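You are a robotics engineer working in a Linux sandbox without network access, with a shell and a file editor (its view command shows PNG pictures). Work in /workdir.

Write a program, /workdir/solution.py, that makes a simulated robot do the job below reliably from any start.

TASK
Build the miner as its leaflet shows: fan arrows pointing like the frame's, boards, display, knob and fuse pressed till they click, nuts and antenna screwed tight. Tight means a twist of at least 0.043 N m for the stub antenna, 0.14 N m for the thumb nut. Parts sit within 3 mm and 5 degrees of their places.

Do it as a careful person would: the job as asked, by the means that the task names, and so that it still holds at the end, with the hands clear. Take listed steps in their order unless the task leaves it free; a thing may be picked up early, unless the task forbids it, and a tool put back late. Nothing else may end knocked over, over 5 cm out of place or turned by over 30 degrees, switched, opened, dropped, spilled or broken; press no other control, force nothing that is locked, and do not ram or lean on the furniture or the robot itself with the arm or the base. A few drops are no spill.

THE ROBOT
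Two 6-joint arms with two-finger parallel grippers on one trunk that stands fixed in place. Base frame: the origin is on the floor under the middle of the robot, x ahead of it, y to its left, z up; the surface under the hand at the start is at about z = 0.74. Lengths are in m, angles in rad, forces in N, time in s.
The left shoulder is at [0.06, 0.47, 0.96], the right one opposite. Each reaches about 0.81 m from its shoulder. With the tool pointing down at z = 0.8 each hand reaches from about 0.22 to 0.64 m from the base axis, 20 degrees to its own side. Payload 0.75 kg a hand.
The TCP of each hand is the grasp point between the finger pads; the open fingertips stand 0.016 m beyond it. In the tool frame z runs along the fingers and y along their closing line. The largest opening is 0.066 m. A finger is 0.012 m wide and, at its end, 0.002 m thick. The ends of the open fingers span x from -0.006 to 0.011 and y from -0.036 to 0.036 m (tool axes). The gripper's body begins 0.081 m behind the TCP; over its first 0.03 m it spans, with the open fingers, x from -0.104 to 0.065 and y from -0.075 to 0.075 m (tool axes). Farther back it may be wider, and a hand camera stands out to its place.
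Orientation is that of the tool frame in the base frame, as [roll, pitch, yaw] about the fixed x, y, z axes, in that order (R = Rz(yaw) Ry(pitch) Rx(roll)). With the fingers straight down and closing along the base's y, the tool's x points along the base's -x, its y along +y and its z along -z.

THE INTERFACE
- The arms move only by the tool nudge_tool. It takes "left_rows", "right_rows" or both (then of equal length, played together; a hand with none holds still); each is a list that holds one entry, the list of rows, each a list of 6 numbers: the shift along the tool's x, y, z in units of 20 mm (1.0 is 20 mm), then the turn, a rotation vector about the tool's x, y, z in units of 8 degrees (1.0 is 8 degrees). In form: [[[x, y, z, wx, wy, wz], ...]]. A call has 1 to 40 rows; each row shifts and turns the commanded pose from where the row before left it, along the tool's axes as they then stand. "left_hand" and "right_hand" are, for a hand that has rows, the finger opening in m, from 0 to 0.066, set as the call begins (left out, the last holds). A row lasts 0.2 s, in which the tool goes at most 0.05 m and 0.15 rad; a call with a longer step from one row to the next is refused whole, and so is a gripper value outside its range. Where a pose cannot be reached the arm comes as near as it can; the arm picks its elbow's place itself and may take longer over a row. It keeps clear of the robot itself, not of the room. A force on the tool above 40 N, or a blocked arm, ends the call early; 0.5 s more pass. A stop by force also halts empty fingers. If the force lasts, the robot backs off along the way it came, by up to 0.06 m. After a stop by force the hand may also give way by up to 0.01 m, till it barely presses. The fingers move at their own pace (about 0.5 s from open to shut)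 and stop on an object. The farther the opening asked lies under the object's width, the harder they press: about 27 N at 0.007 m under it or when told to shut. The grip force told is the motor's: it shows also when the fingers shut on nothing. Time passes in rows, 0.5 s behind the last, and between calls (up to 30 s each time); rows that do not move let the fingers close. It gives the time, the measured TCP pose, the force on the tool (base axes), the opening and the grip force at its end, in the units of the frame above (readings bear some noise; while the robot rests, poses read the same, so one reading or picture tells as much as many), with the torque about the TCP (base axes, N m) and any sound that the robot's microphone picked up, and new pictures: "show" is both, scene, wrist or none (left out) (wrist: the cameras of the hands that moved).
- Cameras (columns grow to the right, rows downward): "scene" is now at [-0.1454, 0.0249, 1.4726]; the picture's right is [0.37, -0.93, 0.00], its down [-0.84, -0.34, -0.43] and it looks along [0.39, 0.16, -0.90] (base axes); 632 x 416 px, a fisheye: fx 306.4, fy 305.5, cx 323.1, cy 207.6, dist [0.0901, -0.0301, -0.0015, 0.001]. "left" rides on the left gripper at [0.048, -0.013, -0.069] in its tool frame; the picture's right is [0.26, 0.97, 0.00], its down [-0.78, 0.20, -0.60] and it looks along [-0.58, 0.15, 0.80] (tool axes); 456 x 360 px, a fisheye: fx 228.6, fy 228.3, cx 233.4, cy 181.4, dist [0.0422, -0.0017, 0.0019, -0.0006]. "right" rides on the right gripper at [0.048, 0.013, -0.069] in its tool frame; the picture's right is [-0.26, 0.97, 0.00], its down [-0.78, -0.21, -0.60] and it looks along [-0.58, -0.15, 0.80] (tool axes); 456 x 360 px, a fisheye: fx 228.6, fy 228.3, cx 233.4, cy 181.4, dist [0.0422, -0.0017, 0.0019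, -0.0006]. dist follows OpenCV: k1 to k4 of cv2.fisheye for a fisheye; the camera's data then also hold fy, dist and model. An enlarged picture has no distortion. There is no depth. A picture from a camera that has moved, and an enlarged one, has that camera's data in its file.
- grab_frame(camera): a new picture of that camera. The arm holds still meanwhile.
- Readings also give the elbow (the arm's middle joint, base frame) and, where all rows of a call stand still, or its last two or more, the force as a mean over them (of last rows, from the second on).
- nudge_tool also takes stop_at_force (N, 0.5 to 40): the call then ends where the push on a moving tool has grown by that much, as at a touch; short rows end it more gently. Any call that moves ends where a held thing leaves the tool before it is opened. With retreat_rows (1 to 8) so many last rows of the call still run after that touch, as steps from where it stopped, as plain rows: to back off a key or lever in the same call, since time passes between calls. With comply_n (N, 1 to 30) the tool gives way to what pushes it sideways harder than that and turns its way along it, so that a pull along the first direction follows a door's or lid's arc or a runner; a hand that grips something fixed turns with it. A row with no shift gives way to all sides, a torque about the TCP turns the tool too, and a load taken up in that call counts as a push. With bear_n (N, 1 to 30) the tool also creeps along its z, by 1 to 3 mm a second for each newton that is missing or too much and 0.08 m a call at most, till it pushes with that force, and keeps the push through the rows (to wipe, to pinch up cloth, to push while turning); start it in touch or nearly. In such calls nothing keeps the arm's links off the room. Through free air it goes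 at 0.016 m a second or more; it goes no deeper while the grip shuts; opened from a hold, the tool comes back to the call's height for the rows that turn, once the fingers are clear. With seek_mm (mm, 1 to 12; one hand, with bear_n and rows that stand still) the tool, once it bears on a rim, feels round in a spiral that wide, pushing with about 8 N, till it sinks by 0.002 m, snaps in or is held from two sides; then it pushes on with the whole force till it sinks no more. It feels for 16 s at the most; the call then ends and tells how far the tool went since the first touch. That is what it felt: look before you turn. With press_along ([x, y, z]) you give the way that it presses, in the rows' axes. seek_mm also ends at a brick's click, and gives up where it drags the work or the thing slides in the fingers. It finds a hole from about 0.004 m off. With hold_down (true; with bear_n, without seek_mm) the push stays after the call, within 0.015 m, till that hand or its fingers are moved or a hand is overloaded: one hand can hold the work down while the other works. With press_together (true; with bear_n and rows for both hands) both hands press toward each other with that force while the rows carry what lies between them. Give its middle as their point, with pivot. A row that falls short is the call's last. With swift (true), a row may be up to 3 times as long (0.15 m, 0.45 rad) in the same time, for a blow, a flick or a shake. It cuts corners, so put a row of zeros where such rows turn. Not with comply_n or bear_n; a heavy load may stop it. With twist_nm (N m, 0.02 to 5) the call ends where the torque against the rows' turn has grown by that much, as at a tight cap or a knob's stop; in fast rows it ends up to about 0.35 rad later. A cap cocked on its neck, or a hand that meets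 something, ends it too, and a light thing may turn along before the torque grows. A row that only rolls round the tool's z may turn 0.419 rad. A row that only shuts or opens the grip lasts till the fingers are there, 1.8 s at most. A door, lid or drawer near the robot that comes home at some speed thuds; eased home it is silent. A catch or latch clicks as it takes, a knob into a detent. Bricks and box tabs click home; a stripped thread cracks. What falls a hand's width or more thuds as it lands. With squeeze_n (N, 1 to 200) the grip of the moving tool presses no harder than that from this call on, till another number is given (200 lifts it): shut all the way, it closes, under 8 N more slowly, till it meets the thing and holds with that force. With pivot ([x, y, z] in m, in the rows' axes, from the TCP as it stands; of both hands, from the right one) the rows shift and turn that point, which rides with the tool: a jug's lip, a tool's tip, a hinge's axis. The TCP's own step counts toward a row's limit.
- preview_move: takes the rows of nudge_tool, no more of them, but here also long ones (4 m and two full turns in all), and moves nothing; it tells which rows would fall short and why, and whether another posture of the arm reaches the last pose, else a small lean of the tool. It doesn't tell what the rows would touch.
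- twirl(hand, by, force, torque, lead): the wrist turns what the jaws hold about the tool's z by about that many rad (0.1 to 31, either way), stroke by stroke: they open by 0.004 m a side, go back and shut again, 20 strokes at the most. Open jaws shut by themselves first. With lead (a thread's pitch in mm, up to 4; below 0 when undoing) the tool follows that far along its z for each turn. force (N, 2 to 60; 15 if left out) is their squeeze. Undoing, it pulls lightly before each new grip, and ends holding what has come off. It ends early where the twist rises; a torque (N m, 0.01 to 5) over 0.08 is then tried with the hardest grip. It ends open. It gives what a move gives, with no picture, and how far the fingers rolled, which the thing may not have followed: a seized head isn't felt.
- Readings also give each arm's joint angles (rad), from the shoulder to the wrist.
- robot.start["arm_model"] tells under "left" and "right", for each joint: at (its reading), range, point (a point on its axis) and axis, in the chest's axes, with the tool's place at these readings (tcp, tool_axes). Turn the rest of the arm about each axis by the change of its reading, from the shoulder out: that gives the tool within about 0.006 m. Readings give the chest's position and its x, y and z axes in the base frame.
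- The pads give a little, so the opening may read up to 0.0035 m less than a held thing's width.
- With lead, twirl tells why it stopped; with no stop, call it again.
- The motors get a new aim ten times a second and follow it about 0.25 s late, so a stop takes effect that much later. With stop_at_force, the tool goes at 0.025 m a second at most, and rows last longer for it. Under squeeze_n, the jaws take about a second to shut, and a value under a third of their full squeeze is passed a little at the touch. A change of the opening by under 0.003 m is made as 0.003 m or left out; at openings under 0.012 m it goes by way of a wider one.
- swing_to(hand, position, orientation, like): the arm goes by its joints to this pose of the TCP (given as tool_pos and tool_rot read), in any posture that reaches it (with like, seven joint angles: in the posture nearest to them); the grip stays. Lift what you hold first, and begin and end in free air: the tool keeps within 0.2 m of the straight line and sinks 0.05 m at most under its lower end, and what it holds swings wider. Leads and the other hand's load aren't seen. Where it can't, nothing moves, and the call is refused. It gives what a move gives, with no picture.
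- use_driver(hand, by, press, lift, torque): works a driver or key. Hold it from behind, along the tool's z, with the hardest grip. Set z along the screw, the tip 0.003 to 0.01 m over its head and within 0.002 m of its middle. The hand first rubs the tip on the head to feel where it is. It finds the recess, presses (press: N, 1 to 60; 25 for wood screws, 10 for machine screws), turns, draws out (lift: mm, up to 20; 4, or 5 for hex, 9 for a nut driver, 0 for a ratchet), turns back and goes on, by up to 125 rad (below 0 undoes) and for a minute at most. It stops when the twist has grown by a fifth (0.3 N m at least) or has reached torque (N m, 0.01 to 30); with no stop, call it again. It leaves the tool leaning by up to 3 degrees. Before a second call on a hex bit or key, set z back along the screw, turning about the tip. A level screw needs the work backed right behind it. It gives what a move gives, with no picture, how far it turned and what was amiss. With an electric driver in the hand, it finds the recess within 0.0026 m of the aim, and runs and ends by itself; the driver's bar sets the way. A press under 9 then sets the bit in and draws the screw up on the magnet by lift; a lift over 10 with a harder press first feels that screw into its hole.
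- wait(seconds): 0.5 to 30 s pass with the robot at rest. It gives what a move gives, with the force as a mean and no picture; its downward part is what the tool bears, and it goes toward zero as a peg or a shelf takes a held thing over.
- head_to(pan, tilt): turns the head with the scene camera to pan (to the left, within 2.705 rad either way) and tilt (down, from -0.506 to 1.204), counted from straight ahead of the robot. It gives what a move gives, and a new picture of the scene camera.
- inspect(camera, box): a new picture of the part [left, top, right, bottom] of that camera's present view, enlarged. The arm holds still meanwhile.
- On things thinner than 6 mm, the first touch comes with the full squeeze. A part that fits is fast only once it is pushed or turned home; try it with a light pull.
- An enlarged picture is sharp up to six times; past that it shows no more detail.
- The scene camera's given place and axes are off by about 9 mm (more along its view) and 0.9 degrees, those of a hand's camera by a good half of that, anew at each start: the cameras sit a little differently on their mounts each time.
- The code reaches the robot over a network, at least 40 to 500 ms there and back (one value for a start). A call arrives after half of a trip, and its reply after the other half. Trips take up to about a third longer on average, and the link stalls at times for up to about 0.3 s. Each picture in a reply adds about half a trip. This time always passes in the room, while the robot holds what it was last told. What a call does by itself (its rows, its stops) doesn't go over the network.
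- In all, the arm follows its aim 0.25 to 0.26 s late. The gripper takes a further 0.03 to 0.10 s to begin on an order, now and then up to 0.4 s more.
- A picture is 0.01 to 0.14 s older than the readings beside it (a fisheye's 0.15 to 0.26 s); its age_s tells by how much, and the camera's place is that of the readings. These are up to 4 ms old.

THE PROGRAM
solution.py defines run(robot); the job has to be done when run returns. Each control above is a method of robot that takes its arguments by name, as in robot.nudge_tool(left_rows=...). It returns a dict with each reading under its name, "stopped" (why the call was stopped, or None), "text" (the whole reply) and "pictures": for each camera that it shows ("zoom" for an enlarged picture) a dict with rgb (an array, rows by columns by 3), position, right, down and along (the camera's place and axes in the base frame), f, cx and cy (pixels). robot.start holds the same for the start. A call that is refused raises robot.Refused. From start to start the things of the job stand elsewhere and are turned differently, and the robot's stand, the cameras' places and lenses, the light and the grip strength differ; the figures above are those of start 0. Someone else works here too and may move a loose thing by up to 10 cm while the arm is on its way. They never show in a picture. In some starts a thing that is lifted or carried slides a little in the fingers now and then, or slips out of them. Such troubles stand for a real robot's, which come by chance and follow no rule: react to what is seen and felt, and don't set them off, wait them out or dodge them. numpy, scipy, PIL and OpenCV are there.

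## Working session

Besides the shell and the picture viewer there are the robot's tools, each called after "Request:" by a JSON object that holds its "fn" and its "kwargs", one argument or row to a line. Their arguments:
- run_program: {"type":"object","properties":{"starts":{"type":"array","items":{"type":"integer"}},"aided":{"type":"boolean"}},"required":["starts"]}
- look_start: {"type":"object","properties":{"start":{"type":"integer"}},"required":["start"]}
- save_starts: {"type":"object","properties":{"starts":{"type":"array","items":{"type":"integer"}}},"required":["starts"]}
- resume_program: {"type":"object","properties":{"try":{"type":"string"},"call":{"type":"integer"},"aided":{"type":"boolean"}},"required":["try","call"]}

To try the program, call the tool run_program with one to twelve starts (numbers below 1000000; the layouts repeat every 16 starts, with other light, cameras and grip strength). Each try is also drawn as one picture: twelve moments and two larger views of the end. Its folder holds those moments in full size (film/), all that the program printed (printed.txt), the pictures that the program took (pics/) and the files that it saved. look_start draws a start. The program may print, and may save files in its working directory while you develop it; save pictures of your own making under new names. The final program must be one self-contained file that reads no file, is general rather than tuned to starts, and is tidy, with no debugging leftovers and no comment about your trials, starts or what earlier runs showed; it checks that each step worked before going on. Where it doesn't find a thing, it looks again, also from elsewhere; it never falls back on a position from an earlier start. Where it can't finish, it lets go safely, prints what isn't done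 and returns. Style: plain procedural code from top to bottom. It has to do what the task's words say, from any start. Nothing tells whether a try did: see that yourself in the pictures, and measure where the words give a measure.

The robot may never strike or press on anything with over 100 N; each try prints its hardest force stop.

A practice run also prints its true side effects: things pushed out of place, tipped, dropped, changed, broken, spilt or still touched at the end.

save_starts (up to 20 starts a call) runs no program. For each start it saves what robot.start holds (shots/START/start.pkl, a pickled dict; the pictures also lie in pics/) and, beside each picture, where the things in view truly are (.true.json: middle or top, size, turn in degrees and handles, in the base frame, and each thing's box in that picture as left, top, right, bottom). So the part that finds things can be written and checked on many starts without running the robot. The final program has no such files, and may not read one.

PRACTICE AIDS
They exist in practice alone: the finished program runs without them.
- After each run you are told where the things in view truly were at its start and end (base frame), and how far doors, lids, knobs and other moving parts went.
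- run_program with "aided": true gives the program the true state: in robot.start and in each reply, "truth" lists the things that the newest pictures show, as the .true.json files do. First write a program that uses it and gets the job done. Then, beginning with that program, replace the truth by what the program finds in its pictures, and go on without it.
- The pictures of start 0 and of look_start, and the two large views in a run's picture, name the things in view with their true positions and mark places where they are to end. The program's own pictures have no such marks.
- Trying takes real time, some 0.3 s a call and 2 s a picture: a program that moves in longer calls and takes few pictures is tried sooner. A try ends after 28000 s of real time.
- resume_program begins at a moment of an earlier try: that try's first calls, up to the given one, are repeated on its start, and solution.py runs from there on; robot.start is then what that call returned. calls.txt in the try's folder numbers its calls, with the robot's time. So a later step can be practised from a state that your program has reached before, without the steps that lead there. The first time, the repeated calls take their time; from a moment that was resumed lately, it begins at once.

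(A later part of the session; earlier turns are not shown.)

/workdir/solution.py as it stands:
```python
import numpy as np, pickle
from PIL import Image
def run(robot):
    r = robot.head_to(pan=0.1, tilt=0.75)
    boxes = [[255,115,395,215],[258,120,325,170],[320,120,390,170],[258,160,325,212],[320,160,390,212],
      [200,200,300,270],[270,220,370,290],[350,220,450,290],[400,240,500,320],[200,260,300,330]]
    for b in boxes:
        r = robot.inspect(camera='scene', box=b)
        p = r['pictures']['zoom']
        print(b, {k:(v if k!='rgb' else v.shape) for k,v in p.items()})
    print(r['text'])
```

View /workdir/runs/004_start0/pics/002_zoom.png

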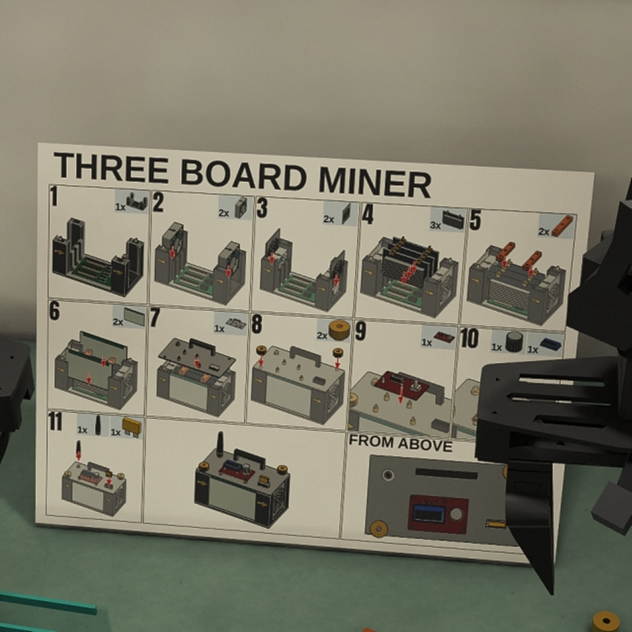

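View /workdir/runs/004_start0/pics/007_zoom.png

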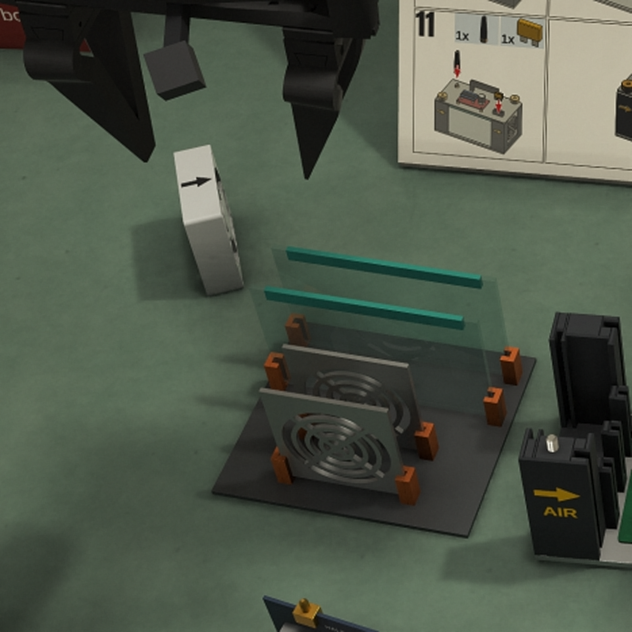

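View /workdir/runs/004_start0/pics/008_zoom.png

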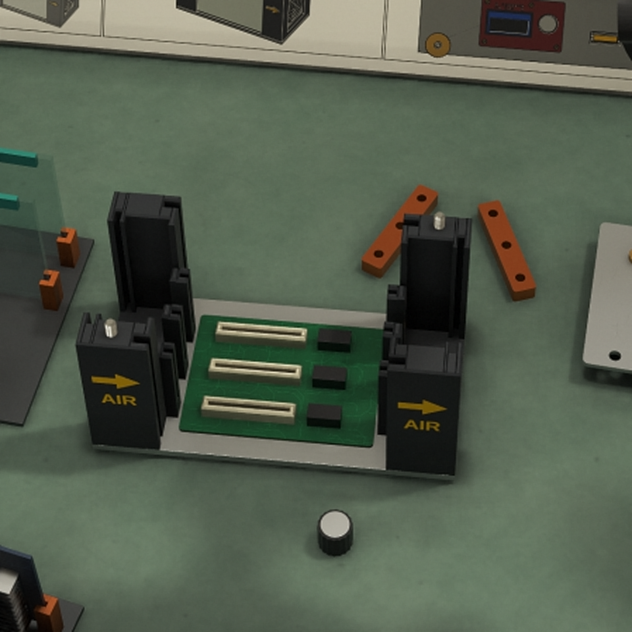

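View /workdir/runs/004_start0/pics/009_zoom.png

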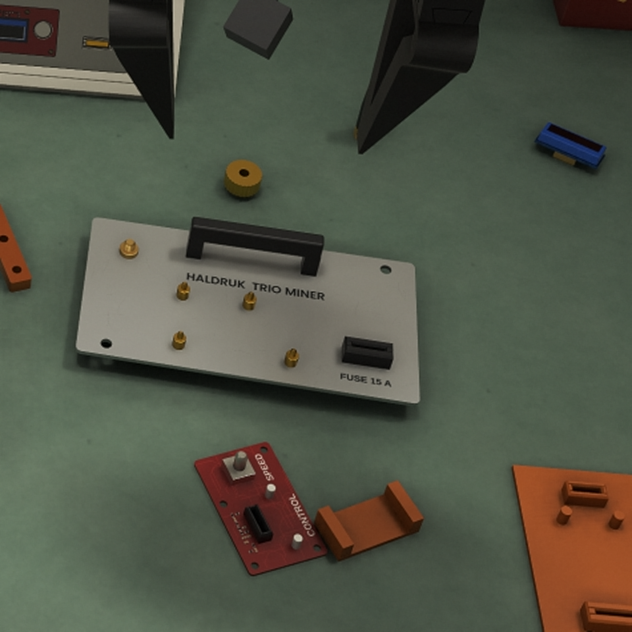

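View /workdir/runs/004_start0/pics/011_zoom.png

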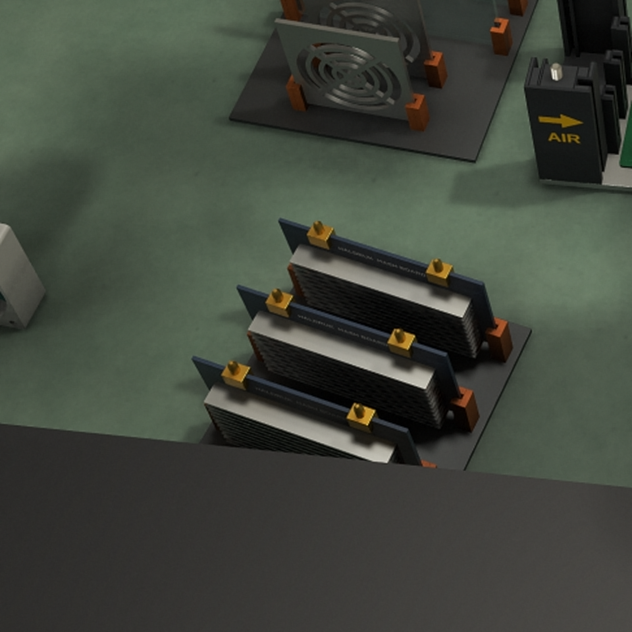

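```bash
mkdir -p /workdir/dev; cd /workdir; cat > dev/base0.py <<'EOF'
import numpy as np, pickle, os, time, cv2
from scipy.spatial.transform import Rotation as Rot
np.set_printoptions(precision=4, suppress=True, linewidth=200)
def T_of(p, R):
    T = np.eye(4); T[:3,:3] = R; T[:3,3] = p; return T
def pose(r, h):
    return T_of(r[h+'_tool_pos'], Rot.from_euler('xyz', r[h+'_tool_rot']).as_matrix())
def down(yaw, tilt=0.0):
    # tool x points along heading yaw; tilt about tool y
    R = np.array([[np.cos(yaw), np.sin(yaw), 0],[np.sin(yaw), -np.cos(yaw), 0],[0,0,-1.]])
    return R @ Rot.from_rotvec([0,tilt,0]).as_matrix()
def rows_between(A, B, v=0.03, w=0.12, nmin=1):
    rv = Rot.from_matrix(A[:3,:3].T @ B[:3,:3]).as_rotvec()
    d = B[:3,3]-A[:3,3]
    n = max(nmin, int(np.ceil(np.linalg.norm(d)/v)), int(np.ceil(np.linalg.norm(rv)/w)))
    rows=[]; R=A[:3,:3]
    for i in range(n):
        rows.append(list(R.T@d/n/0.02)+list(rv/n/np.radians(8)))
        R = R@Rot.from_rotvec(rv/n).as_matrix()
    return [[float(x) for x in r] for r in rows]
def err(A,B):
    return np.r_[(B[:3,3]-A[:3,3])*1000, np.degrees(Rot.from_matrix(B[:3,:3]@A[:3,:3].T).as_rotvec())].round(2)
EOF
cat dev/base0.py - > solution.py <<'EOF'
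def run(robot):
    print(os.getcwd(), os.cpu_count(), os.listdir('.'))
    r = robot.start
    h='left'
    C = pose(r,h)
    def go(B, **k):
        nonlocal C, r
        r = robot.nudge_tool(**{h+'_rows':[rows_between(C,B)]}, **k)
        C = B
        print(round(r['clock'],1), 'err', err(B,pose(r,h)), r[h+'_contact_force'], r['stopped'])
    for i in range(3):
        go(C.copy())
    go(T_of([0.35,0.3,0.90], down(np.pi)))
    for i in range(3):
        go(C.copy())
    print(r['text'])
    for ax in range(3):
        for s in [1]*6+[-1]*8+[1]*2:
            B=C.copy(); B[ax,3]+=0.001*s
            print(ax,s,end=' ')
            go(B)
    r=robot.wait(seconds=5); print(err(C,pose(r,h)))
    rows = rows_between(C, T_of([0.35,0.3,0.90], down(0.01)))
    print(robot.preview_move(left_rows=[rows])['text'])
EOF
```

```text
(no output)
```

Request:
{"fn": "run_program", "kwargs": {
  "starts": [0]
}}

```text
start 0: the program ran to its end; ended at 62 s after 57 calls; force stops 0; side effects: none; picture: runs/005_start0/film.png
truly, at the start (base frame, m): miner frame middle [0.415, 0.1, 0.786], turned -90.0 degrees; case fan middle [0.554, 0.406, 0.77], turned -65.0 degrees; case fan middle [0.279, 0.442, 0.77], turned -6.0 degrees; fan guard middle [0.402, 0.287, 0.78], turned -96.0 degrees; fan guard middle [0.43, 0.285, 0.78], turned -96.0 degrees; copper bus bar middle [0.508, -0.003, 0.744], turned 111.0 degrees; copper bus bar middle [0.516, 0.052, 0.744], turned -116.0 degrees; side panel middle [0.457, 0.282, 0.784], turned -96.0 degrees; side panel middle [0.485, 0.279, 0.784], turned -96.0 degrees; top deck middle [0.47, -0.131, 0.766], turned -95.0 degrees; hash board middle [0.213, 0.251, 0.78], turned -103.0 degrees; hash board middle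 [0.248, 0.243, 0.78], turned -103.0 degrees; hash board middle [0.283, 0.235, 0.78], turned -103.0 degrees; thumb nut middle [0.458, -0.375, 0.746], turned -81.0 degrees; thumb nut middle [0.565, -0.134, 0.746], turned 134.0 degrees; control board middle [0.36, -0.132, 0.748], turned 22.0 degrees
truly, at the end (base frame, m): miner frame middle [0.415, 0.1, 0.786], turned -90.0 degrees; case fan middle [0.554, 0.406, 0.77], turned -65.0 degrees; case fan middle [0.279, 0.442, 0.77], turned -6.0 degrees; fan guard middle [0.402, 0.287, 0.78], turned -96.0 degrees; fan guard middle [0.43, 0.285, 0.78], turned -96.0 degrees; copper bus bar middle [0.508, -0.003, 0.744], turned 111.0 degrees; copper bus bar middle [0.516, 0.052, 0.744], turned -116.0 degrees; side panel middle [0.457, 0.282, 0.784], turned -96.0 degrees; side panel middle [0.485, 0.279, 0.784], turned -96.0 degrees; top deck middle [0.47, -0.131, 0.766], turned -95.0 degrees; hash board middle [0.213, 0.251, 0.78], turned -103.0 degrees; hash board middle [0.248, 0.243, 0.78], turned -103.0 degrees; hash board middle [0.283, 0.235, 0.78], turned -103.0 degrees; thumb nut middle [0.458, -0.375, 0.746], turned -81.0 degrees; thumb nut middle [0.565, -0.134, 0.746], turned 134.0 degrees; control board middle [0.36, -0.132, 0.748], turned 22.0 degrees
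ne
0 1 23.6 err [ 0.8  -0.1  -1.2   0.09  0.11 -0.32] [1.6, -0.1, 0.1] None
1 1 24.6 err [ 0.7  -1.   -1.2   0.09  0.11 -0.32] [1.4, -0.7, 0.0] None
1 1 25.5 err [ 0.8  -1.8  -1.2   0.09  0.11 -0.21] [1.6, -1.4, -0.3] None
1 1 26.5 err [ 0.9  -2.5  -1.2   0.09  0.11 -0.21] [2.3, -1.2, 1.1] None
1 1 27.6 err [ 1.7  -1.3  -1.4   0.09  0.11 -0.09] [1.4, -1.0, -0.7] None
1 1 28.6 err [ 2.3  -1.8  -1.2   0.09  0.11 -0.21] [1.8, -1.6, 0.0] None
1 1 29.6 err [ 1.8  -2.3  -1.6   0.09  0.11 -0.21] [2.6, -1.2, 0.0] None
1 -1 30.7 err [ 1.7  -0.9  -1.5   0.09  0.11 -0.21] [2.0, -1.8, -0.2] None
1 -1 31.6 err [ 1.6   0.2  -1.5   0.09  0.11 -0.21] [1.7, -1.5, -0.4] None
1 -1 32.7 err [ 1.5   1.2  -1.5   0.09  0.11 -0.21] [0.3, -0.5, -0.8] None
1 -1 33.6 err [ 1.4   2.2  -1.4   0.09  0.11 -0.21] [0.4, 0.0, -0.5] None
1 -1 34.6 err [ 0.5   1.7  -1.3   0.09  0.17 -0.32] [-0.1, 0.6, -0.9] None
1 -1 35.6 err [ 0.2   2.   -1.5   0.09  0.17 -0.32] [1.0, 0.2, -0.4] None
1 -1 36.6 err [-0.6   1.9  -1.2   0.09  0.17 -0.32] [-0.8, 1.1, -0.9] None
1 -1 37.6 err [-0.9   2.4  -1.1   0.09  0.17 -0.32] [-0.8, 1.0, -1.0] None
1 1 38.5 err [-0.8   1.5  -0.9   0.09  0.17 -0.32] [-1.0, 1.5, 0.0] None
1 1 39.5 err [-0.7   0.4  -0.8   0.09  0.17 -0.32] [0.2, 1.1, 0.0] None
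2 1 40.5 err [-0.6   0.3  -1.7   0.09  0.11 -0.32] [1.1, 0.5, -1.2] None
2 1 41.5 err [-1.2   0.7  -2.6   0.21  0.29 -0.32] [-0.2, -1.0, -1.6] None
2 1 42.5 err [-1.9   1.   -3.5   0.32  0.51 -0.26] [-1.3, 1.2, -0.9] None
2 1 43.5 err [-1.8   1.   -4.3   0.32  0.51 -0.26] [0.2, -0.3, -1.7] None
2 1 44.5 err [-2.4   1.3  -5.1   0.38  0.69 -0.27] [-0.4, 0.0, -1.8] None
2 1 45.5 err [-2.7   1.4  -5.4   0.49  0.8  -0.32] [0.2, 0.2, -1.0] None
2 -1 46.5 err [-2.3   1.3  -3.6   0.49  0.8  -0.32] [0.0, -0.1, -2.4] None
2 -1 47.5 err [-1.7   0.8  -2.6   0.32  0.51 -0.32] [-0.1, 0.6, -1.0] None
2 -1 48.4 err [-1.1   0.3  -1.4   0.21  0.4  -0.32] [-0.1, 0.2, -0.5] None
2 -1 49.4 err [-0.3   0.2  -0.3   0.09  0.17 -0.32] [1.0, 0.4, -0.4] None
2 -1 50.4 err [ 0.1  -0.3   0.8   0.02 -0.   -0.32] [-0.3, 0.1, 0.1] None
2 -1 51.4 err [ 0.6  -0.6   1.8  -0.09 -0.11 -0.32] [0.2, 0.2, 0.6] None
2 -1 52.4 err [ 1.3  -0.8   2.8  -0.21 -0.29 -0.32] [-0.3, 0.4, 0.8] None
2 -1 53.3 err [ 1.8  -1.1   3.7  -0.21 -0.52 -0.32] [0.0, 0.3, 0.8] None
2 1 54.3 err [ 1.7  -1.1   2.6  -0.21 -0.4  -0.32] [0.3, -0.3, 0.9] None
2 1 55.3 err [ 1.3  -0.8   1.5  -0.21 -0.29 -0.32] [0.2, 0.0, 0.9] None
[ 1.2  -0.7   1.4  -0.09 -0.29 -0.32]
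every row is in reach
```

```bash
cd /workdir; cat $(ls -d runs/* | tail -1)/printed.txt
```

```text
/workdir/runs/005_start0 2 ['.link', 'solution.py', 'printed.txt', 'pics']
0.9 err [ 0.5  -0.1   0.   -0.   -0.17 -0.  ] [1.7, -0.4, 0.7] None
1.8 err [ 0.5   0.   -0.1  -0.   -0.17 -0.  ] [1.2, -0.5, 0.8] None
2.8 err [ 0.4   0.   -0.1  -0.   -0.17 -0.  ] [1.1, -0.4, 1.5] None
4.4 err [ 3.3   0.2   2.3  -0.21 -0.29 -0.32] [1.3, -0.8, 0.5] None
5.4 err [ 3.    0.4   1.9  -0.21 -0.4  -0.32] [0.4, -0.4, 0.5] None
6.4 err [ 2.8   0.4   1.8  -0.21 -0.29 -0.26] [0.3, -0.3, 0.1] None
7.4 err [ 2.7   0.4   1.7  -0.21 -0.29 -0.26] [1.0, -0.3, 0.3] None
clock: 7.4
left_tool_pos: [0.3527, 0.3004, 0.9017]
left_tool_rot: [-3.138, 0.005, 3.137]
left_contact_force: [1.0, -0.3, 0.3]
left_mean force: [0.98, -0.29, 0.35]
left_torque: [-0.02, 0.01, -0.05]
left_opening: 0.0661
left_finger_force: 0.2
left_joint angles: [0.525, 0.068, 0.0, 2.042, 0.0, 1.026, 0.52]
left_elbow: [0.1289, 0.4301, 1.2549]
right_tool_pos: [0.3414, -0.0872, 1.0331]
right_tool_rot: [-3.123, -0.012, -3.136]
right_contact_force: [-0.2, 0.8, 1.0]
right_mean force: [0.34, 0.26, 0.31]
right_torque: [-0.01, 0.03, 0.01]
right_opening: 0.0661
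right_finger_force: 0.1
right_joint angles: [0.937, 0.436, 0.0, 1.047, 0.0, 1.682, 0.93]
right_elbow: [0.1672, -0.3242, 1.207]
left joints allow a turn about the tool's z of: [3.491, -2.443]
chest position: [-0.0001, -0.0002, 0.9602]
chest axes: [[1.0, 0.0, 0.0], [0.0, 1.0, 0.0], [0.0, 0.0, 1.0]]
head pan, tilt: [0.384, 1.131]
0 1 8.4 err [ 1.6   0.4   1.6  -0.21 -0.29 -0.26] [0.5, 0.1, -0.2] None
0 1 9.4 err [ 0.5   0.4   1.6  -0.21 -0.29 -0.26] [-1.0, 1.1, -0.5] None
0 1 10.4 err [-0.5   0.4   1.6  -0.09 -0.29 -0.26] [-0.4, 0.9, -0.5] None
0 1 11.4 err [-1.7   0.4   0.5   0.03 -0.11 -0.32] [-2.7, 0.6, 0.0] None
0 1 12.3 err [-2.7   0.4   0.4   0.03 -0.   -0.32] [-2.3, 1.1, -0.8] None
0 1 13.5 err [-2.7   0.8   0.1   0.03 -0.   -0.21] [-2.9, 0.7, -0.9] None
0 -1 14.5 err [-1.3   0.6   0.8   0.03 -0.   -0.21] [-1.6, -0.3, 0.2] None
0 -1 15.5 err [-0.2   0.5   0.8   0.03 -0.   -0.21] [-1.4, -0.4, 0.6] None
0 -1 16.6 err [ 0.9   0.5   0.8   0.03 -0.   -0.21] [0.2, -0.1, 0.8] None
0 -1 17.6 err [ 2.4   0.2   0.9  -0.09 -0.23 -0.21] [1.2, -1.5, -0.5] None
0 -1 18.6 err [ 2.9   0.    0.7  -0.09 -0.23 -0.32] [1.4, -1.5, -0.4] None
0 -1 19.6 err [ 2.8   0.    0.3   0.03 -0.11 -0.32] [2.9, -1.4, -0.5] None
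0 -1 20.6 err [ 2.9   0.1  -0.9   0.03 -0.   -0.32] [2.3, -1.1, 0.3] None
0 -1 21.6 err [ 2.9   0.   -1.1   0.09  0.11 -0.32] [2.4, -0.7, -0.3] None
0 1 22.6 err [ 1.9  -0.1  -1.1   0.09  0.11 -0.32] [1.8, -1.0, 0.2] None
0 1 23.6 err [ 0.8  -0.1  -1.2   0.09  0.11 -0.32] [1.6, -0.1, 0.1] None
1 1 24.6 err [ 0.7  -1.   -1.2   0.09  0.11 -0.32] [1.4, -0.7, 0.0] None
1 1 25.5 err [ 0.8  -1.8  -1.2   0.09  0.11 -0.21] [1.6, -1.4, -0.3] None
1 1 26.5 err [ 0.9  -2.5  -1.2   0.09  0.11 -0.21] [2.3, -1.2, 1.1] None
1 1 27.6 err [ 1.7  -1.3  -1.4   0.09  0.11 -0.09] [1.4, -1.0, -0.7] None
1 1 28.6 err [ 2.3  -1.8  -1.2   0.09  0.11 -0.21] [1.8, -1.6, 0.0] None
1 1 29.6 err [ 1.8  -2.3  -1.6   0.09  0.11 -0.21] [2.6, -1.2, 0.0] None
1 -1 30.7 err [ 1.7  -0.9  -1.5   0.09  0.11 -0.21] [2.0, -1.8, -0.2] None
1 -1 31.6 err [ 1.6   0.2  -1.5   0.09  0.11 -0.21] [1.7, -1.5, -0.4] None
1 -1 32.7 err [ 1.5   1.2  -1.5   0.09  0.11 -0.21] [0.3, -0.5, -0.8] None
1 -1 33.6 err [ 1.4   2.2  -1.4   0.09  0.11 -0.21] [0.4, 0.0, -0.5] None
1 -1 34.6 err [ 0.5   1.7  -1.3   0.09  0.17 -0.32] [-0.1, 0.6, -0.9] None
1 -1 35.6 err [ 0.2   2.   -1.5   0.09  0.17 -0.32] [1.0, 0.2, -0.4] None
1 -1 36.6 err [-0.6   1.9  -1.2   0.09  0.17 -0.32] [-0.8, 1.1, -0.9] None
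1 -1 37.6 err [-0.9   2.4  -1.1   0.09  0.17 -0.32] [-0.8, 1.0, -1.0] None
1 1 38.5 err [-0.8   1.5  -0.9   0.09  0.17 -0.32] [-1.0, 1.5, 0.0] None
1 1 39.5 err [-0.7   0.4  -0.8   0.09  0.17 -0.32] [0.2, 1.1, 0.0] None
2 1 40.5 err [-0.6   0.3  -1.7   0.09  0.11 -0.32] [1.1, 0.5, -1.2] None
2 1 41.5 err [-1.2   0.7  -2.6   0.21  0.29 -0.32] [-0.2, -1.0, -1.6] None
2 1 42.5 err [-1.9   1.   -3.5   0.32  0.51 -0.26] [-1.3, 1.2, -0.9] None
2 1 43.5 err [-1.8   1.   -4.3   0.32  0.51 -0.26] [0.2, -0.3, -1.7] None
2 1 44.5 err [-2.4   1.3  -5.1   0.38  0.69 -0.27] [-0.4, 0.0, -1.8] None
2 1 45.5 err [-2.7   1.4  -5.4   0.49  0.8  -0.32] [0.2, 0.2, -1.0] None
2 -1 46.5 err [-2.3   1.3  -3.6   0.49  0.8  -0.32] [0.0, -0.1, -2.4] None
2 -1 47.5 err [-1.7   0.8  -2.6   0.32  0.51 -0.32] [-0.1, 0.6, -1.0] None
2 -1 48.4 err [-1.1   0.3  -1.4   0.21  0.4  -0.32] [-0.1, 0.2, -0.5] None
2 -1 49.4 err [-0.3   0.2  -0.3   0.09  0.17 -0.32] [1.0, 0.4, -0.4] None
2 -1 50.4 err [ 0.1  -0.3   0.8   0.02 -0.   -0.32] [-0.3, 0.1, 0.1] None
2 -1 51.4 err [ 0.6  -0.6   1.8  -0.09 -0.11 -0.32] [0.2, 0.2, 0.6] None
2 -1 52.4 err [ 1.3  -0.8   2.8  -0.21 -0.29 -0.32] [-0.3, 0.4, 0.8] None
2 -1 53.3 err [ 1.8  -1.1   3.7  -0.21 -0.52 -0.32] [0.0, 0.3, 0.8] None
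2 1 54.3 err [ 1.7  -1.1   2.6  -0.21 -0.4  -0.32] [0.3, -0.3, 0.9] None
2 1 55.3 err [ 1.3  -0.8   1.5  -0.21 -0.29 -0.32] [0.2, 0.0, 0.9] None
[ 1.2  -0.7   1.4  -0.09 -0.29 -0.32]
every row is in reach
```

```bash
cd /workdir; cat >> dev/base0.py <<'EOF'
def proj(p, X):
    X = np.atleast_2d(X)
    c = (X-p['position']) @ np.array([p['right'],p['down'],p['along']]).T
    if 'dist' in p:
        r = np.hypot(c[:,0],c[:,1])+1e-12; th=np.arctan2(r,c[:,2]); k=p['dist']
        td = th*(1+k[0]*th**2+k[1]*th**4+k[2]*th**6+k[3]*th**8)
        return np.c_[p['cx']+p['f']*td*c[:,0]/r, p['cy']+p['fy']*td*c[:,1]/r]
    return np.c_[p['cx']+p['f']*c[:,0]/c[:,2], p['cy']+p['f']*c[:,1]/c[:,2]]
def save(name, r):
    pickle.dump({k:v for k,v in r.items()}, open(name+'.pkl','wb'))
EOF
cat dev/base0.py - > solution.py <<'EOF'
def run(robot):
    r = robot.start
    A={h:pose(r,h) for h in ('left','right')}
    B={'left':T_of([0.27,0.56,1.10],down(np.pi)),'right':T_of([0.27,-0.56,1.10],down(np.pi))}
    rows={h:rows_between(A[h],B[h],nmin=20) for h in A}
    robot.nudge_tool(left_rows=[rows['left']],right_rows=[rows['right']])
    r = robot.head_to(pan=0.0, tilt=0.9); save('wide',r)
    p = r['pictures']['scene']
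    i=0
    for x in (0.58,0.32):
        for y in (0.45,0.15,-0.15,-0.45):
            uv = proj(p,np.array([[x+a,y+b,0.76] for a in (-.15,.15) for b in (-.16,.16)]))
            box=[int(v) for v in (*uv.min(0),*uv.max(0))]
            save(f't{i}', robot.inspect(camera='scene',box=box)); i+=1
EOF
```

```text
(no output)
```

Request:
{"fn": "run_program", "kwargs": {
  "starts": [0,1,2,3,4,5,6,7],
  "aided": true
}}

```text
start 0: the program ran to its end; ended at 10 s after 10 calls; force stops 0; side effects: none; picture: runs/006_start0/film.png
truly, at the start (base frame, m): miner frame middle [0.415, 0.1, 0.786], turned -90.0 degrees; case fan middle [0.554, 0.406, 0.77], turned -65.0 degrees; case fan middle [0.279, 0.442, 0.77], turned -6.0 degrees; fan guard middle [0.402, 0.287, 0.78], turned -96.0 degrees; fan guard middle [0.43, 0.285, 0.78], turned -96.0 degrees; copper bus bar middle [0.508, -0.003, 0.744], turned 111.0 degrees; copper bus bar middle [0.516, 0.052, 0.744], turned -116.0 degrees; side panel middle [0.457, 0.282, 0.784], turned -96.0 degrees; side panel middle [0.485, 0.279, 0.784], turned -96.0 degrees; top deck middle [0.47, -0.131, 0.766], turned -95.0 degrees; hash board middle [0.213, 0.251, 0.78], turned -103.0 degrees; hash board middle [0.248, 0.243, 0.78], turned -103.0 degrees; hash board middle [0.283, 0.235, 0.78], turned -103.0 degrees; thumb nut middle [0.458, -0.375, 0.746], turned -81.0 degrees; thumb nut middle [0.565, -0.134, 0.746], turned 134.0 degrees; control board middle [0.36, -0.132, 0.748], turned 22.0 degrees
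truly, at the end (base frame, m): miner frame middle [0.415, 0.1, 0.786], turned -90.0 degrees; case fan middle [0.554, 0.406, 0.77], turned -65.0 degrees; case fan middle [0.279, 0.442, 0.77], turned -6.0 degrees; fan guard middle [0.402, 0.287, 0.78], turned -96.0 degrees; fan guard middle [0.43, 0.285, 0.78], turned -96.0 degrees; copper bus bar middle [0.508, -0.003, 0.744], turned 111.0 degrees; copper bus bar middle [0.516, 0.052, 0.744], turned -116.0 degrees; side panel middle [0.457, 0.282, 0.784], turned -96.0 degrees; side panel middle [0.485, 0.279, 0.784], turned -96.0 degrees; top deck middle [0.47, -0.131, 0.766], turned -95.0 degrees; hash board middle [0.213, 0.251, 0.78], turned -103.0 degrees; hash board middle [0.248, 0.243, 0.78], turned -103.0 degrees; hash board middle [0.283, 0.235, 0.78], turned -103.0 degrees; thumb nut middle [0.458, -0.375, 0.746], turned -81.0 degrees; control board middle [0.36, -0.132, 0.748], turned 22.0 degrees; speed knob middle [0.334, 0.067, 0.747], turned 121.0 degrees

start 1: the program ran to its end; ended at 7 s after 10 calls; force stops 0; side effects: none; picture: runs/006_start1/film.png
truly, at the start (base frame, m): miner frame middle [0.464, -0.045, 0.786], turned -47.0 degrees; case fan middle [0.278, 0.193, 0.77], turned 158.0 degrees; case fan middle [0.326, 0.386, 0.77], turned 111.0 degrees; fan guard middle [0.443, 0.18, 0.78], turned -101.0 degrees; fan guard middle [0.471, 0.175, 0.78], turned -101.0 degrees; copper bus bar middle [0.456, -0.37, 0.744], turned 20.0 degrees; copper bus bar middle [0.29, -0.539, 0.744], turned 178.0 degrees; side panel middle [0.498, 0.17, 0.784], turned -101.0 degrees; side panel middle [0.526, 0.165, 0.784], turned -101.0 degrees; top deck middle [0.274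, -0.244, 0.76], turned -59.0 degrees; hash board middle [0.239, 0.076, 0.78], turned -117.0 degrees; hash board middle [0.271, 0.06, 0.78], turned -117.0 degrees; hash board middle [0.303, 0.044, 0.78], turned -117.0 degrees; thumb nut middle [0.527, -0.167, 0.746], turned 77.0 degrees; control board middle [0.601, -0.346, 0.748], turned -150.0 degrees; display module middle [0.684, -0.41, 0.744], turned -44.0 degrees
truly, at the end (base frame, m): miner frame middle [0.464, -0.045, 0.786], turned -47.0 degrees; case fan middle [0.278, 0.193, 0.77], turned 158.0 degrees; case fan middle [0.326, 0.386, 0.77], turned 111.0 degrees; fan guard middle [0.443, 0.18, 0.78], turned -101.0 degrees; fan guard middle [0.471, 0.175, 0.78], turned -101.0 degrees; copper bus bar middle [0.456, -0.37, 0.744], turned 20.0 degrees; copper bus bar middle [0.29, -0.539, 0.744], turned 178.0 degrees; side panel middle [0.498, 0.17, 0.784], turned -101.0 degrees; side panel middle [0.526, 0.165, 0.784], turned -101.0 degrees; top deck middle [0.274, -0.244, 0.76], turned -59.0 degrees; hash board middle [0.239, 0.076, 0.78], turned -117.0 degrees; hash board middle [0.271, 0.06, 0.78], turned -117.0 degrees; hash board middle [0.303, 0.044, 0.78], turned -117.0 degrees; thumb nut middle [0.462, -0.469, 0.746], turned -149.0 degrees; control board middle [0.601, -0.346, 0.748], turned -150.0 degrees; display module middle [0.684, -0.41, 0.744], turned -44.0 degrees

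start 2: the program ran to its end; ended at 8 s after 10 calls; force stops 0; side effects: none; picture: runs/006_start2/film.png
truly, at the start (base frame, m): miner frame middle [0.406, -0.043, 0.786], turned -93.0 degrees; case fan middle [0.476, 0.355, 0.77], turned -148.0 degrees; case fan middle [0.592, 0.243, 0.77], turned 85.0 degrees; fan guard middle [0.377, 0.18, 0.78], turned -77.0 degrees; fan guard middle [0.404, 0.187, 0.78], turned -77.0 degrees; copper bus bar middle [0.293, -0.101, 0.744], turned 2.0 degrees; copper bus bar middle [0.305, -0.517, 0.744], turned -58.0 degrees; side panel middle [0.432, 0.193, 0.784], turned -77.0 degrees; side panel middle [0.459, 0.199, 0.784], turned -77.0 degrees; top deck middle [0.536, -0.345, 0.761], turned 19.0 degrees; hash board middle [0.223, 0.143, 0.78], turned -77.0 degrees; hash board middle [0.258, 0.151, 0.78], turned -77.0 degrees; hash board middle [0.293, 0.159, 0.78], turned -77.0 degrees; thumb nut middle [0.387, -0.235, 0.746], turned 87.0 degrees; thumb nut middle [0.494, 0.003, 0.746], turned -164.0 degrees; control board middle [0.362, -0.254, 0.757], turned -178.0 degrees
truly, at the end (base frame, m): miner frame middle [0.406, -0.043, 0.786], turned -93.0 degrees; case fan middle [0.476, 0.355, 0.77], turned -148.0 degrees; case fan middle [0.592, 0.243, 0.77], turned 85.0 degrees; fan guard middle [0.377, 0.18, 0.78], turned -77.0 degrees; fan guard middle [0.404, 0.187, 0.78], turned -77.0 degrees; copper bus bar middle [0.293, -0.101, 0.744], turned 2.0 degrees; copper bus bar middle [0.305, -0.517, 0.744], turned -58.0 degrees; side panel middle [0.432, 0.193, 0.784], turned -77.0 degrees; side panel middle [0.459, 0.199, 0.784], turned -77.0 degrees; top deck middle [0.536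, -0.345, 0.761], turned 19.0 degrees; hash board middle [0.223, 0.143, 0.78], turned -77.0 degrees; hash board middle [0.258, 0.151, 0.78], turned -77.0 degrees; hash board middle [0.293, 0.159, 0.78], turned -77.0 degrees; thumb nut middle [0.387, -0.235, 0.746], turned 87.0 degrees; thumb nut middle [0.494, 0.003, 0.746], turned -164.0 degrees; control board middle [0.362, -0.254, 0.757], turned -178.0 degrees

start 3: the program ran to its end; ended at 10 s after 10 calls; force stops 0; side effects: none; picture: runs/006_start3/film.png
truly, at the start (base frame, m): miner frame middle [0.426, 0.094, 0.786], turned 28.0 degrees; case fan middle [0.433, 0.546, 0.77], turned -71.0 degrees; case fan middle [0.563, 0.433, 0.77], turned -16.0 degrees; fan guard middle [0.434, 0.285, 0.78], turned -79.0 degrees; fan guard middle [0.462, 0.29, 0.78], turned -79.0 degrees; copper bus bar middle [0.422, -0.416, 0.744], turned 43.0 degrees; copper bus bar middle [0.567, -0.178, 0.744], turned -53.0 degrees; side panel middle [0.489, 0.295, 0.784], turned -79.0 degrees; side panel middle [0.517, 0.301, 0.784], turned -79.0 degrees; top deck middle [0.372, -0.371, 0.763], turned -168.0 degrees; hash board middle [0.202, 0.307, 0.78], turned -96.0 degrees; hash board middle [0.238, 0.303, 0.78], turned -96.0 degrees; hash board middle [0.274, 0.299, 0.78], turned -96.0 degrees; thumb nut middle [0.492, -0.023, 0.746], turned -169.0 degrees; control board middle [0.437, -0.131, 0.75], turned -67.0 degrees; display module middle [0.63, -0.198, 0.744], turned 19.0 degrees
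truly, at the end (base frame, m): miner frame middle [0.426, 0.094, 0.786], turned 28.0 degrees; case fan middle [0.433, 0.546, 0.77], turned -71.0 degrees; case fan middle [0.563, 0.433, 0.77], turned -16.0 degrees; fan guard middle [0.434, 0.285, 0.78], turned -79.0 degrees; fan guard middle [0.462, 0.29, 0.78], turned -79.0 degrees; copper bus bar middle [0.422, -0.416, 0.744], turned 43.0 degrees; copper bus bar middle [0.567, -0.178, 0.744], turned -53.0 degrees; side panel middle [0.489, 0.295, 0.784], turned -79.0 degrees; side panel middle [0.517, 0.301, 0.784], turned -79.0 degrees; top deck middle [0.372, -0.371, 0.763], turned -168.0 degrees; hash board middle [0.202, 0.307, 0.78], turned -96.0 degrees; hash board middle [0.238, 0.303, 0.78], turned -96.0 degrees; hash board middle [0.274, 0.299, 0.78], turned -96.0 degrees; thumb nut middle [0.492, -0.023, 0.746], turned -169.0 degrees; control board middle [0.437, -0.131, 0.75], turned -67.0 degrees; display module middle [0.63, -0.198, 0.744], turned 19.0 degrees

start 4: the program ran to its end; ended at 7 s after 10 calls; force stops 0; side effects: none; picture: runs/006_start4/film.png
truly, at the start (base frame, m): miner frame middle [0.545, 0.097, 0.786], turned -88.0 degrees; case fan middle [0.404, 0.469, 0.77], turned -7.0 degrees; case fan middle [0.563, 0.462, 0.77], turned -144.0 degrees; fan guard middle [0.504, 0.294, 0.78], turned -101.0 degrees; fan guard middle [0.532, 0.289, 0.78], turned -101.0 degrees; copper bus bar middle [0.447, 0.128, 0.744], turned 145.0 degrees; copper bus bar middle [0.37, -0.043, 0.744], turned 14.0 degrees; side panel middle [0.559, 0.283, 0.784], turned -101.0 degrees; side panel middle [0.587, 0.278, 0.784], turned -101.0 degrees; top deck middle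 [0.536, -0.123, 0.766], turned 44.0 degrees; hash board middle [0.296, 0.268, 0.78], turned -112.0 degrees; hash board middle [0.329, 0.254, 0.78], turned -112.0 degrees; hash board middle [0.363, 0.241, 0.78], turned -112.0 degrees; thumb nut middle [0.627, -0.337, 0.746], turned 89.0 degrees; thumb nut middle [0.309, 0.109, 0.746], turned 22.0 degrees; control board middle [0.458, -0.272, 0.751], turned 72.0 degrees
truly, at the end (base frame, m): miner frame middle [0.545, 0.097, 0.786], turned -88.0 degrees; case fan middle [0.404, 0.469, 0.77], turned -7.0 degrees; case fan middle [0.563, 0.462, 0.77], turned -144.0 degrees; fan guard middle [0.504, 0.294, 0.78], turned -101.0 degrees; fan guard middle [0.532, 0.289, 0.78], turned -101.0 degrees; copper bus bar middle [0.447, 0.128, 0.744], turned 145.0 degrees; copper bus bar middle [0.37, -0.043, 0.744], turned 14.0 degrees; side panel middle [0.559, 0.283, 0.784], turned -101.0 degrees; side panel middle [0.587, 0.278, 0.784], turned -101.0 degrees; top deck middle [0.536, -0.123, 0.766], turned 44.0 degrees; hash board middle [0.296, 0.268, 0.78], turned -112.0 degrees; hash board middle [0.329, 0.254, 0.78], turned -112.0 degrees; hash board middle [0.363, 0.241, 0.78], turned -112.0 degrees; thumb nut middle [0.627, -0.337, 0.746], turned 89.0 degrees; thumb nut middle [0.309, 0.109, 0.746], turned 22.0 degrees; control board middle [0.458, -0.272, 0.751], turned 72.0 degrees

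start 5: the program ran to its end; ended at 9 s after 10 calls; force stops 0; side effects: none; picture: runs/006_start5/film.png
truly, at the start (base frame, m): miner frame middle [0.491, -0.066, 0.786], turned -83.0 degrees; case fan middle [0.326, 0.345, 0.77], turned 48.0 degrees; case fan middle [0.672, 0.205, 0.77], turned 98.0 degrees; fan guard middle [0.486, 0.195, 0.78], turned -92.0 degrees; fan guard middle [0.514, 0.194, 0.78], turned -92.0 degrees; copper bus bar middle [0.727, -0.369, 0.744], turned -134.0 degrees; copper bus bar middle [0.612, -0.078, 0.744], turned 17.0 degrees; side panel middle [0.542, 0.193, 0.784], turned -92.0 degrees; side panel middle [0.57, 0.192, 0.784], turned -92.0 degrees; top deck middle [0.486, -0.228, 0.763], turned 7.0 degrees; hash board middle [0.312, 0.201, 0.78], turned -120.0 degrees; hash board middle [0.343, 0.183, 0.78], turned -120.0 degrees; hash board middle [0.374, 0.165, 0.78], turned -120.0 degrees; thumb nut middle [0.601, 0.014, 0.746], turned -155.0 degrees; thumb nut middle [0.649, -0.38, 0.746], turned 143.0 degrees; control board middle [0.255, -0.426, 0.758], turned 151.0 degrees
truly, at the end (base frame, m): miner frame middle [0.491, -0.066, 0.786], turned -83.0 degrees; case fan middle [0.326, 0.345, 0.77], turned 48.0 degrees; case fan middle [0.672, 0.205, 0.77], turned 98.0 degrees; fan guard middle [0.486, 0.195, 0.78], turned -92.0 degrees; fan guard middle [0.514, 0.194, 0.78], turned -92.0 degrees; copper bus bar middle [0.727, -0.369, 0.744], turned -134.0 degrees; copper bus bar middle [0.612, -0.078, 0.744], turned 17.0 degrees; side panel middle [0.542, 0.193, 0.784], turned -92.0 degrees; side panel middle [0.57, 0.192, 0.784], turned -92.0 degrees; top deck middle [0.486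, -0.228, 0.763], turned 7.0 degrees; hash board middle [0.312, 0.201, 0.78], turned -120.0 degrees; hash board middle [0.343, 0.183, 0.78], turned -120.0 degrees; hash board middle [0.374, 0.165, 0.78], turned -120.0 degrees; thumb nut middle [0.601, 0.014, 0.746], turned -155.0 degrees; thumb nut middle [0.649, -0.38, 0.746], turned 143.0 degrees; control board middle [0.255, -0.426, 0.758], turned 151.0 degrees

start 6: the program ran to its end; ended at 10 s after 10 calls; force stops 0; side effects: none; picture: runs/006_start6/film.png
truly, at the start (base frame, m): miner frame middle [0.421, 0.119, 0.786], turned 52.0 degrees; case fan middle [0.361, 0.546, 0.77], turned -33.0 degrees; case fan middle [0.28, 0.375, 0.77], turned 102.0 degrees; fan guard middle [0.418, 0.367, 0.78], turned -88.0 degrees; fan guard middle [0.446, 0.368, 0.78], turned -88.0 degrees; copper bus bar middle [0.282, 0.074, 0.744], turned -117.0 degrees; copper bus bar middle [0.535, -0.236, 0.744], turned -162.0 degrees; side panel middle [0.473, 0.369, 0.784], turned -88.0 degrees; side panel middle [0.501, 0.37, 0.784], turned -88.0 degrees; top deck middle [0.391, -0.12, 0.766], turned 87.0 degrees; hash board middle [0.212, 0.229, 0.78], turned -96.0 degrees; hash board middle [0.247, 0.225, 0.78], turned -96.0 degrees; hash board middle [0.283, 0.222, 0.78], turned -96.0 degrees; thumb nut middle [0.384, -0.339, 0.746], turned -147.0 degrees; control board middle [0.553, -0.304, 0.748], turned 71.0 degrees; display module middle [0.44, -0.338, 0.744], turned 177.0 degrees
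truly, at the end (base frame, m): miner frame middle [0.421, 0.119, 0.786], turned 52.0 degrees; case fan middle [0.361, 0.546, 0.77], turned -33.0 degrees; case fan middle [0.28, 0.375, 0.77], turned 102.0 degrees; fan guard middle [0.418, 0.367, 0.78], turned -88.0 degrees; fan guard middle [0.446, 0.368, 0.78], turned -88.0 degrees; copper bus bar middle [0.282, 0.074, 0.744], turned -117.0 degrees; copper bus bar middle [0.535, -0.236, 0.744], turned -162.0 degrees; side panel middle [0.473, 0.369, 0.784], turned -88.0 degrees; side panel middle [0.501, 0.37, 0.784], turned -88.0 degrees; top deck middle [0.391, -0.12, 0.766], turned 87.0 degrees; hash board middle [0.212, 0.229, 0.78], turned -96.0 degrees; hash board middle [0.247, 0.225, 0.78], turned -96.0 degrees; hash board middle [0.283, 0.222, 0.78], turned -96.0 degrees; thumb nut middle [0.384, -0.339, 0.746], turned -147.0 degrees; thumb nut middle [0.497, -0.343, 0.746], turned 92.0 degrees; control board middle [0.553, -0.304, 0.748], turned 71.0 degrees

start 7: the program ran to its end; ended at 8 s after 10 calls; force stops 0; side effects: none; picture: runs/006_start7/film.png
truly, at the start (base frame, m): miner frame middle [0.509, 0.061, 0.786], turned -78.0 degrees; case fan middle [0.316, 0.42, 0.77], turned -42.0 degrees; case fan middle [0.406, 0.507, 0.77], turned 30.0 degrees; fan guard middle [0.446, 0.312, 0.78], turned -104.0 degrees; fan guard middle [0.473, 0.305, 0.78], turned -104.0 degrees; copper bus bar middle [0.414, 0.018, 0.744], turned 1.0 degrees; copper bus bar middle [0.403, -0.427, 0.744], turned -75.0 degrees; side panel middle [0.5, 0.298, 0.784], turned -104.0 degrees; side panel middle [0.527, 0.291, 0.784], turned -104.0 degrees; top deck middle [0.483, -0.195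, 0.766], turned -98.0 degrees; hash board middle [0.253, 0.207, 0.78], turned -87.0 degrees; hash board middle [0.289, 0.209, 0.78], turned -87.0 degrees; hash board middle [0.325, 0.211, 0.78], turned -87.0 degrees; thumb nut middle [0.532, -0.389, 0.746], turned -6.0 degrees; thumb nut middle [0.353, 0.115, 0.746], turned 177.0 degrees; control board middle [0.368, 0.043, 0.748], turned 101.0 degrees
truly, at the end (base frame, m): miner frame middle [0.509, 0.061, 0.786], turned -78.0 degrees; case fan middle [0.316, 0.42, 0.77], turned -42.0 degrees; case fan middle [0.406, 0.507, 0.77], turned 30.0 degrees; fan guard middle [0.446, 0.312, 0.78], turned -104.0 degrees; fan guard middle [0.473, 0.305, 0.78], turned -104.0 degrees; copper bus bar middle [0.414, 0.018, 0.744], turned 1.0 degrees; copper bus bar middle [0.403, -0.427, 0.744], turned -75.0 degrees; side panel middle [0.5, 0.298, 0.784], turned -104.0 degrees; side panel middle [0.527, 0.291, 0.784], turned -104.0 degrees; top deck middle [0.483, -0.195, 0.766], turned -98.0 degrees; hash board middle [0.253, 0.207, 0.78], turned -87.0 degrees; hash board middle [0.289, 0.209, 0.78], turned -87.0 degrees; hash board middle [0.325, 0.211, 0.78], turned -87.0 degrees; thumb nut middle [0.532, -0.389, 0.746], turned -6.0 degrees; thumb nut middle [0.353, 0.115, 0.746], turned 177.0 degrees; control board middle [0.368, 0.043, 0.748], turned 101.0 degrees
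```

```bash
cd /workdir; ls runs; df -h . | tail -1
```

```text
002_start1
003_start0
004_start0
005_start0
006_start0
006_start1
006_start2
006_start3
006_start4
006_start5
006_start6
006_start7
/dev/vda        252G  1.5G   80G   2% /
```

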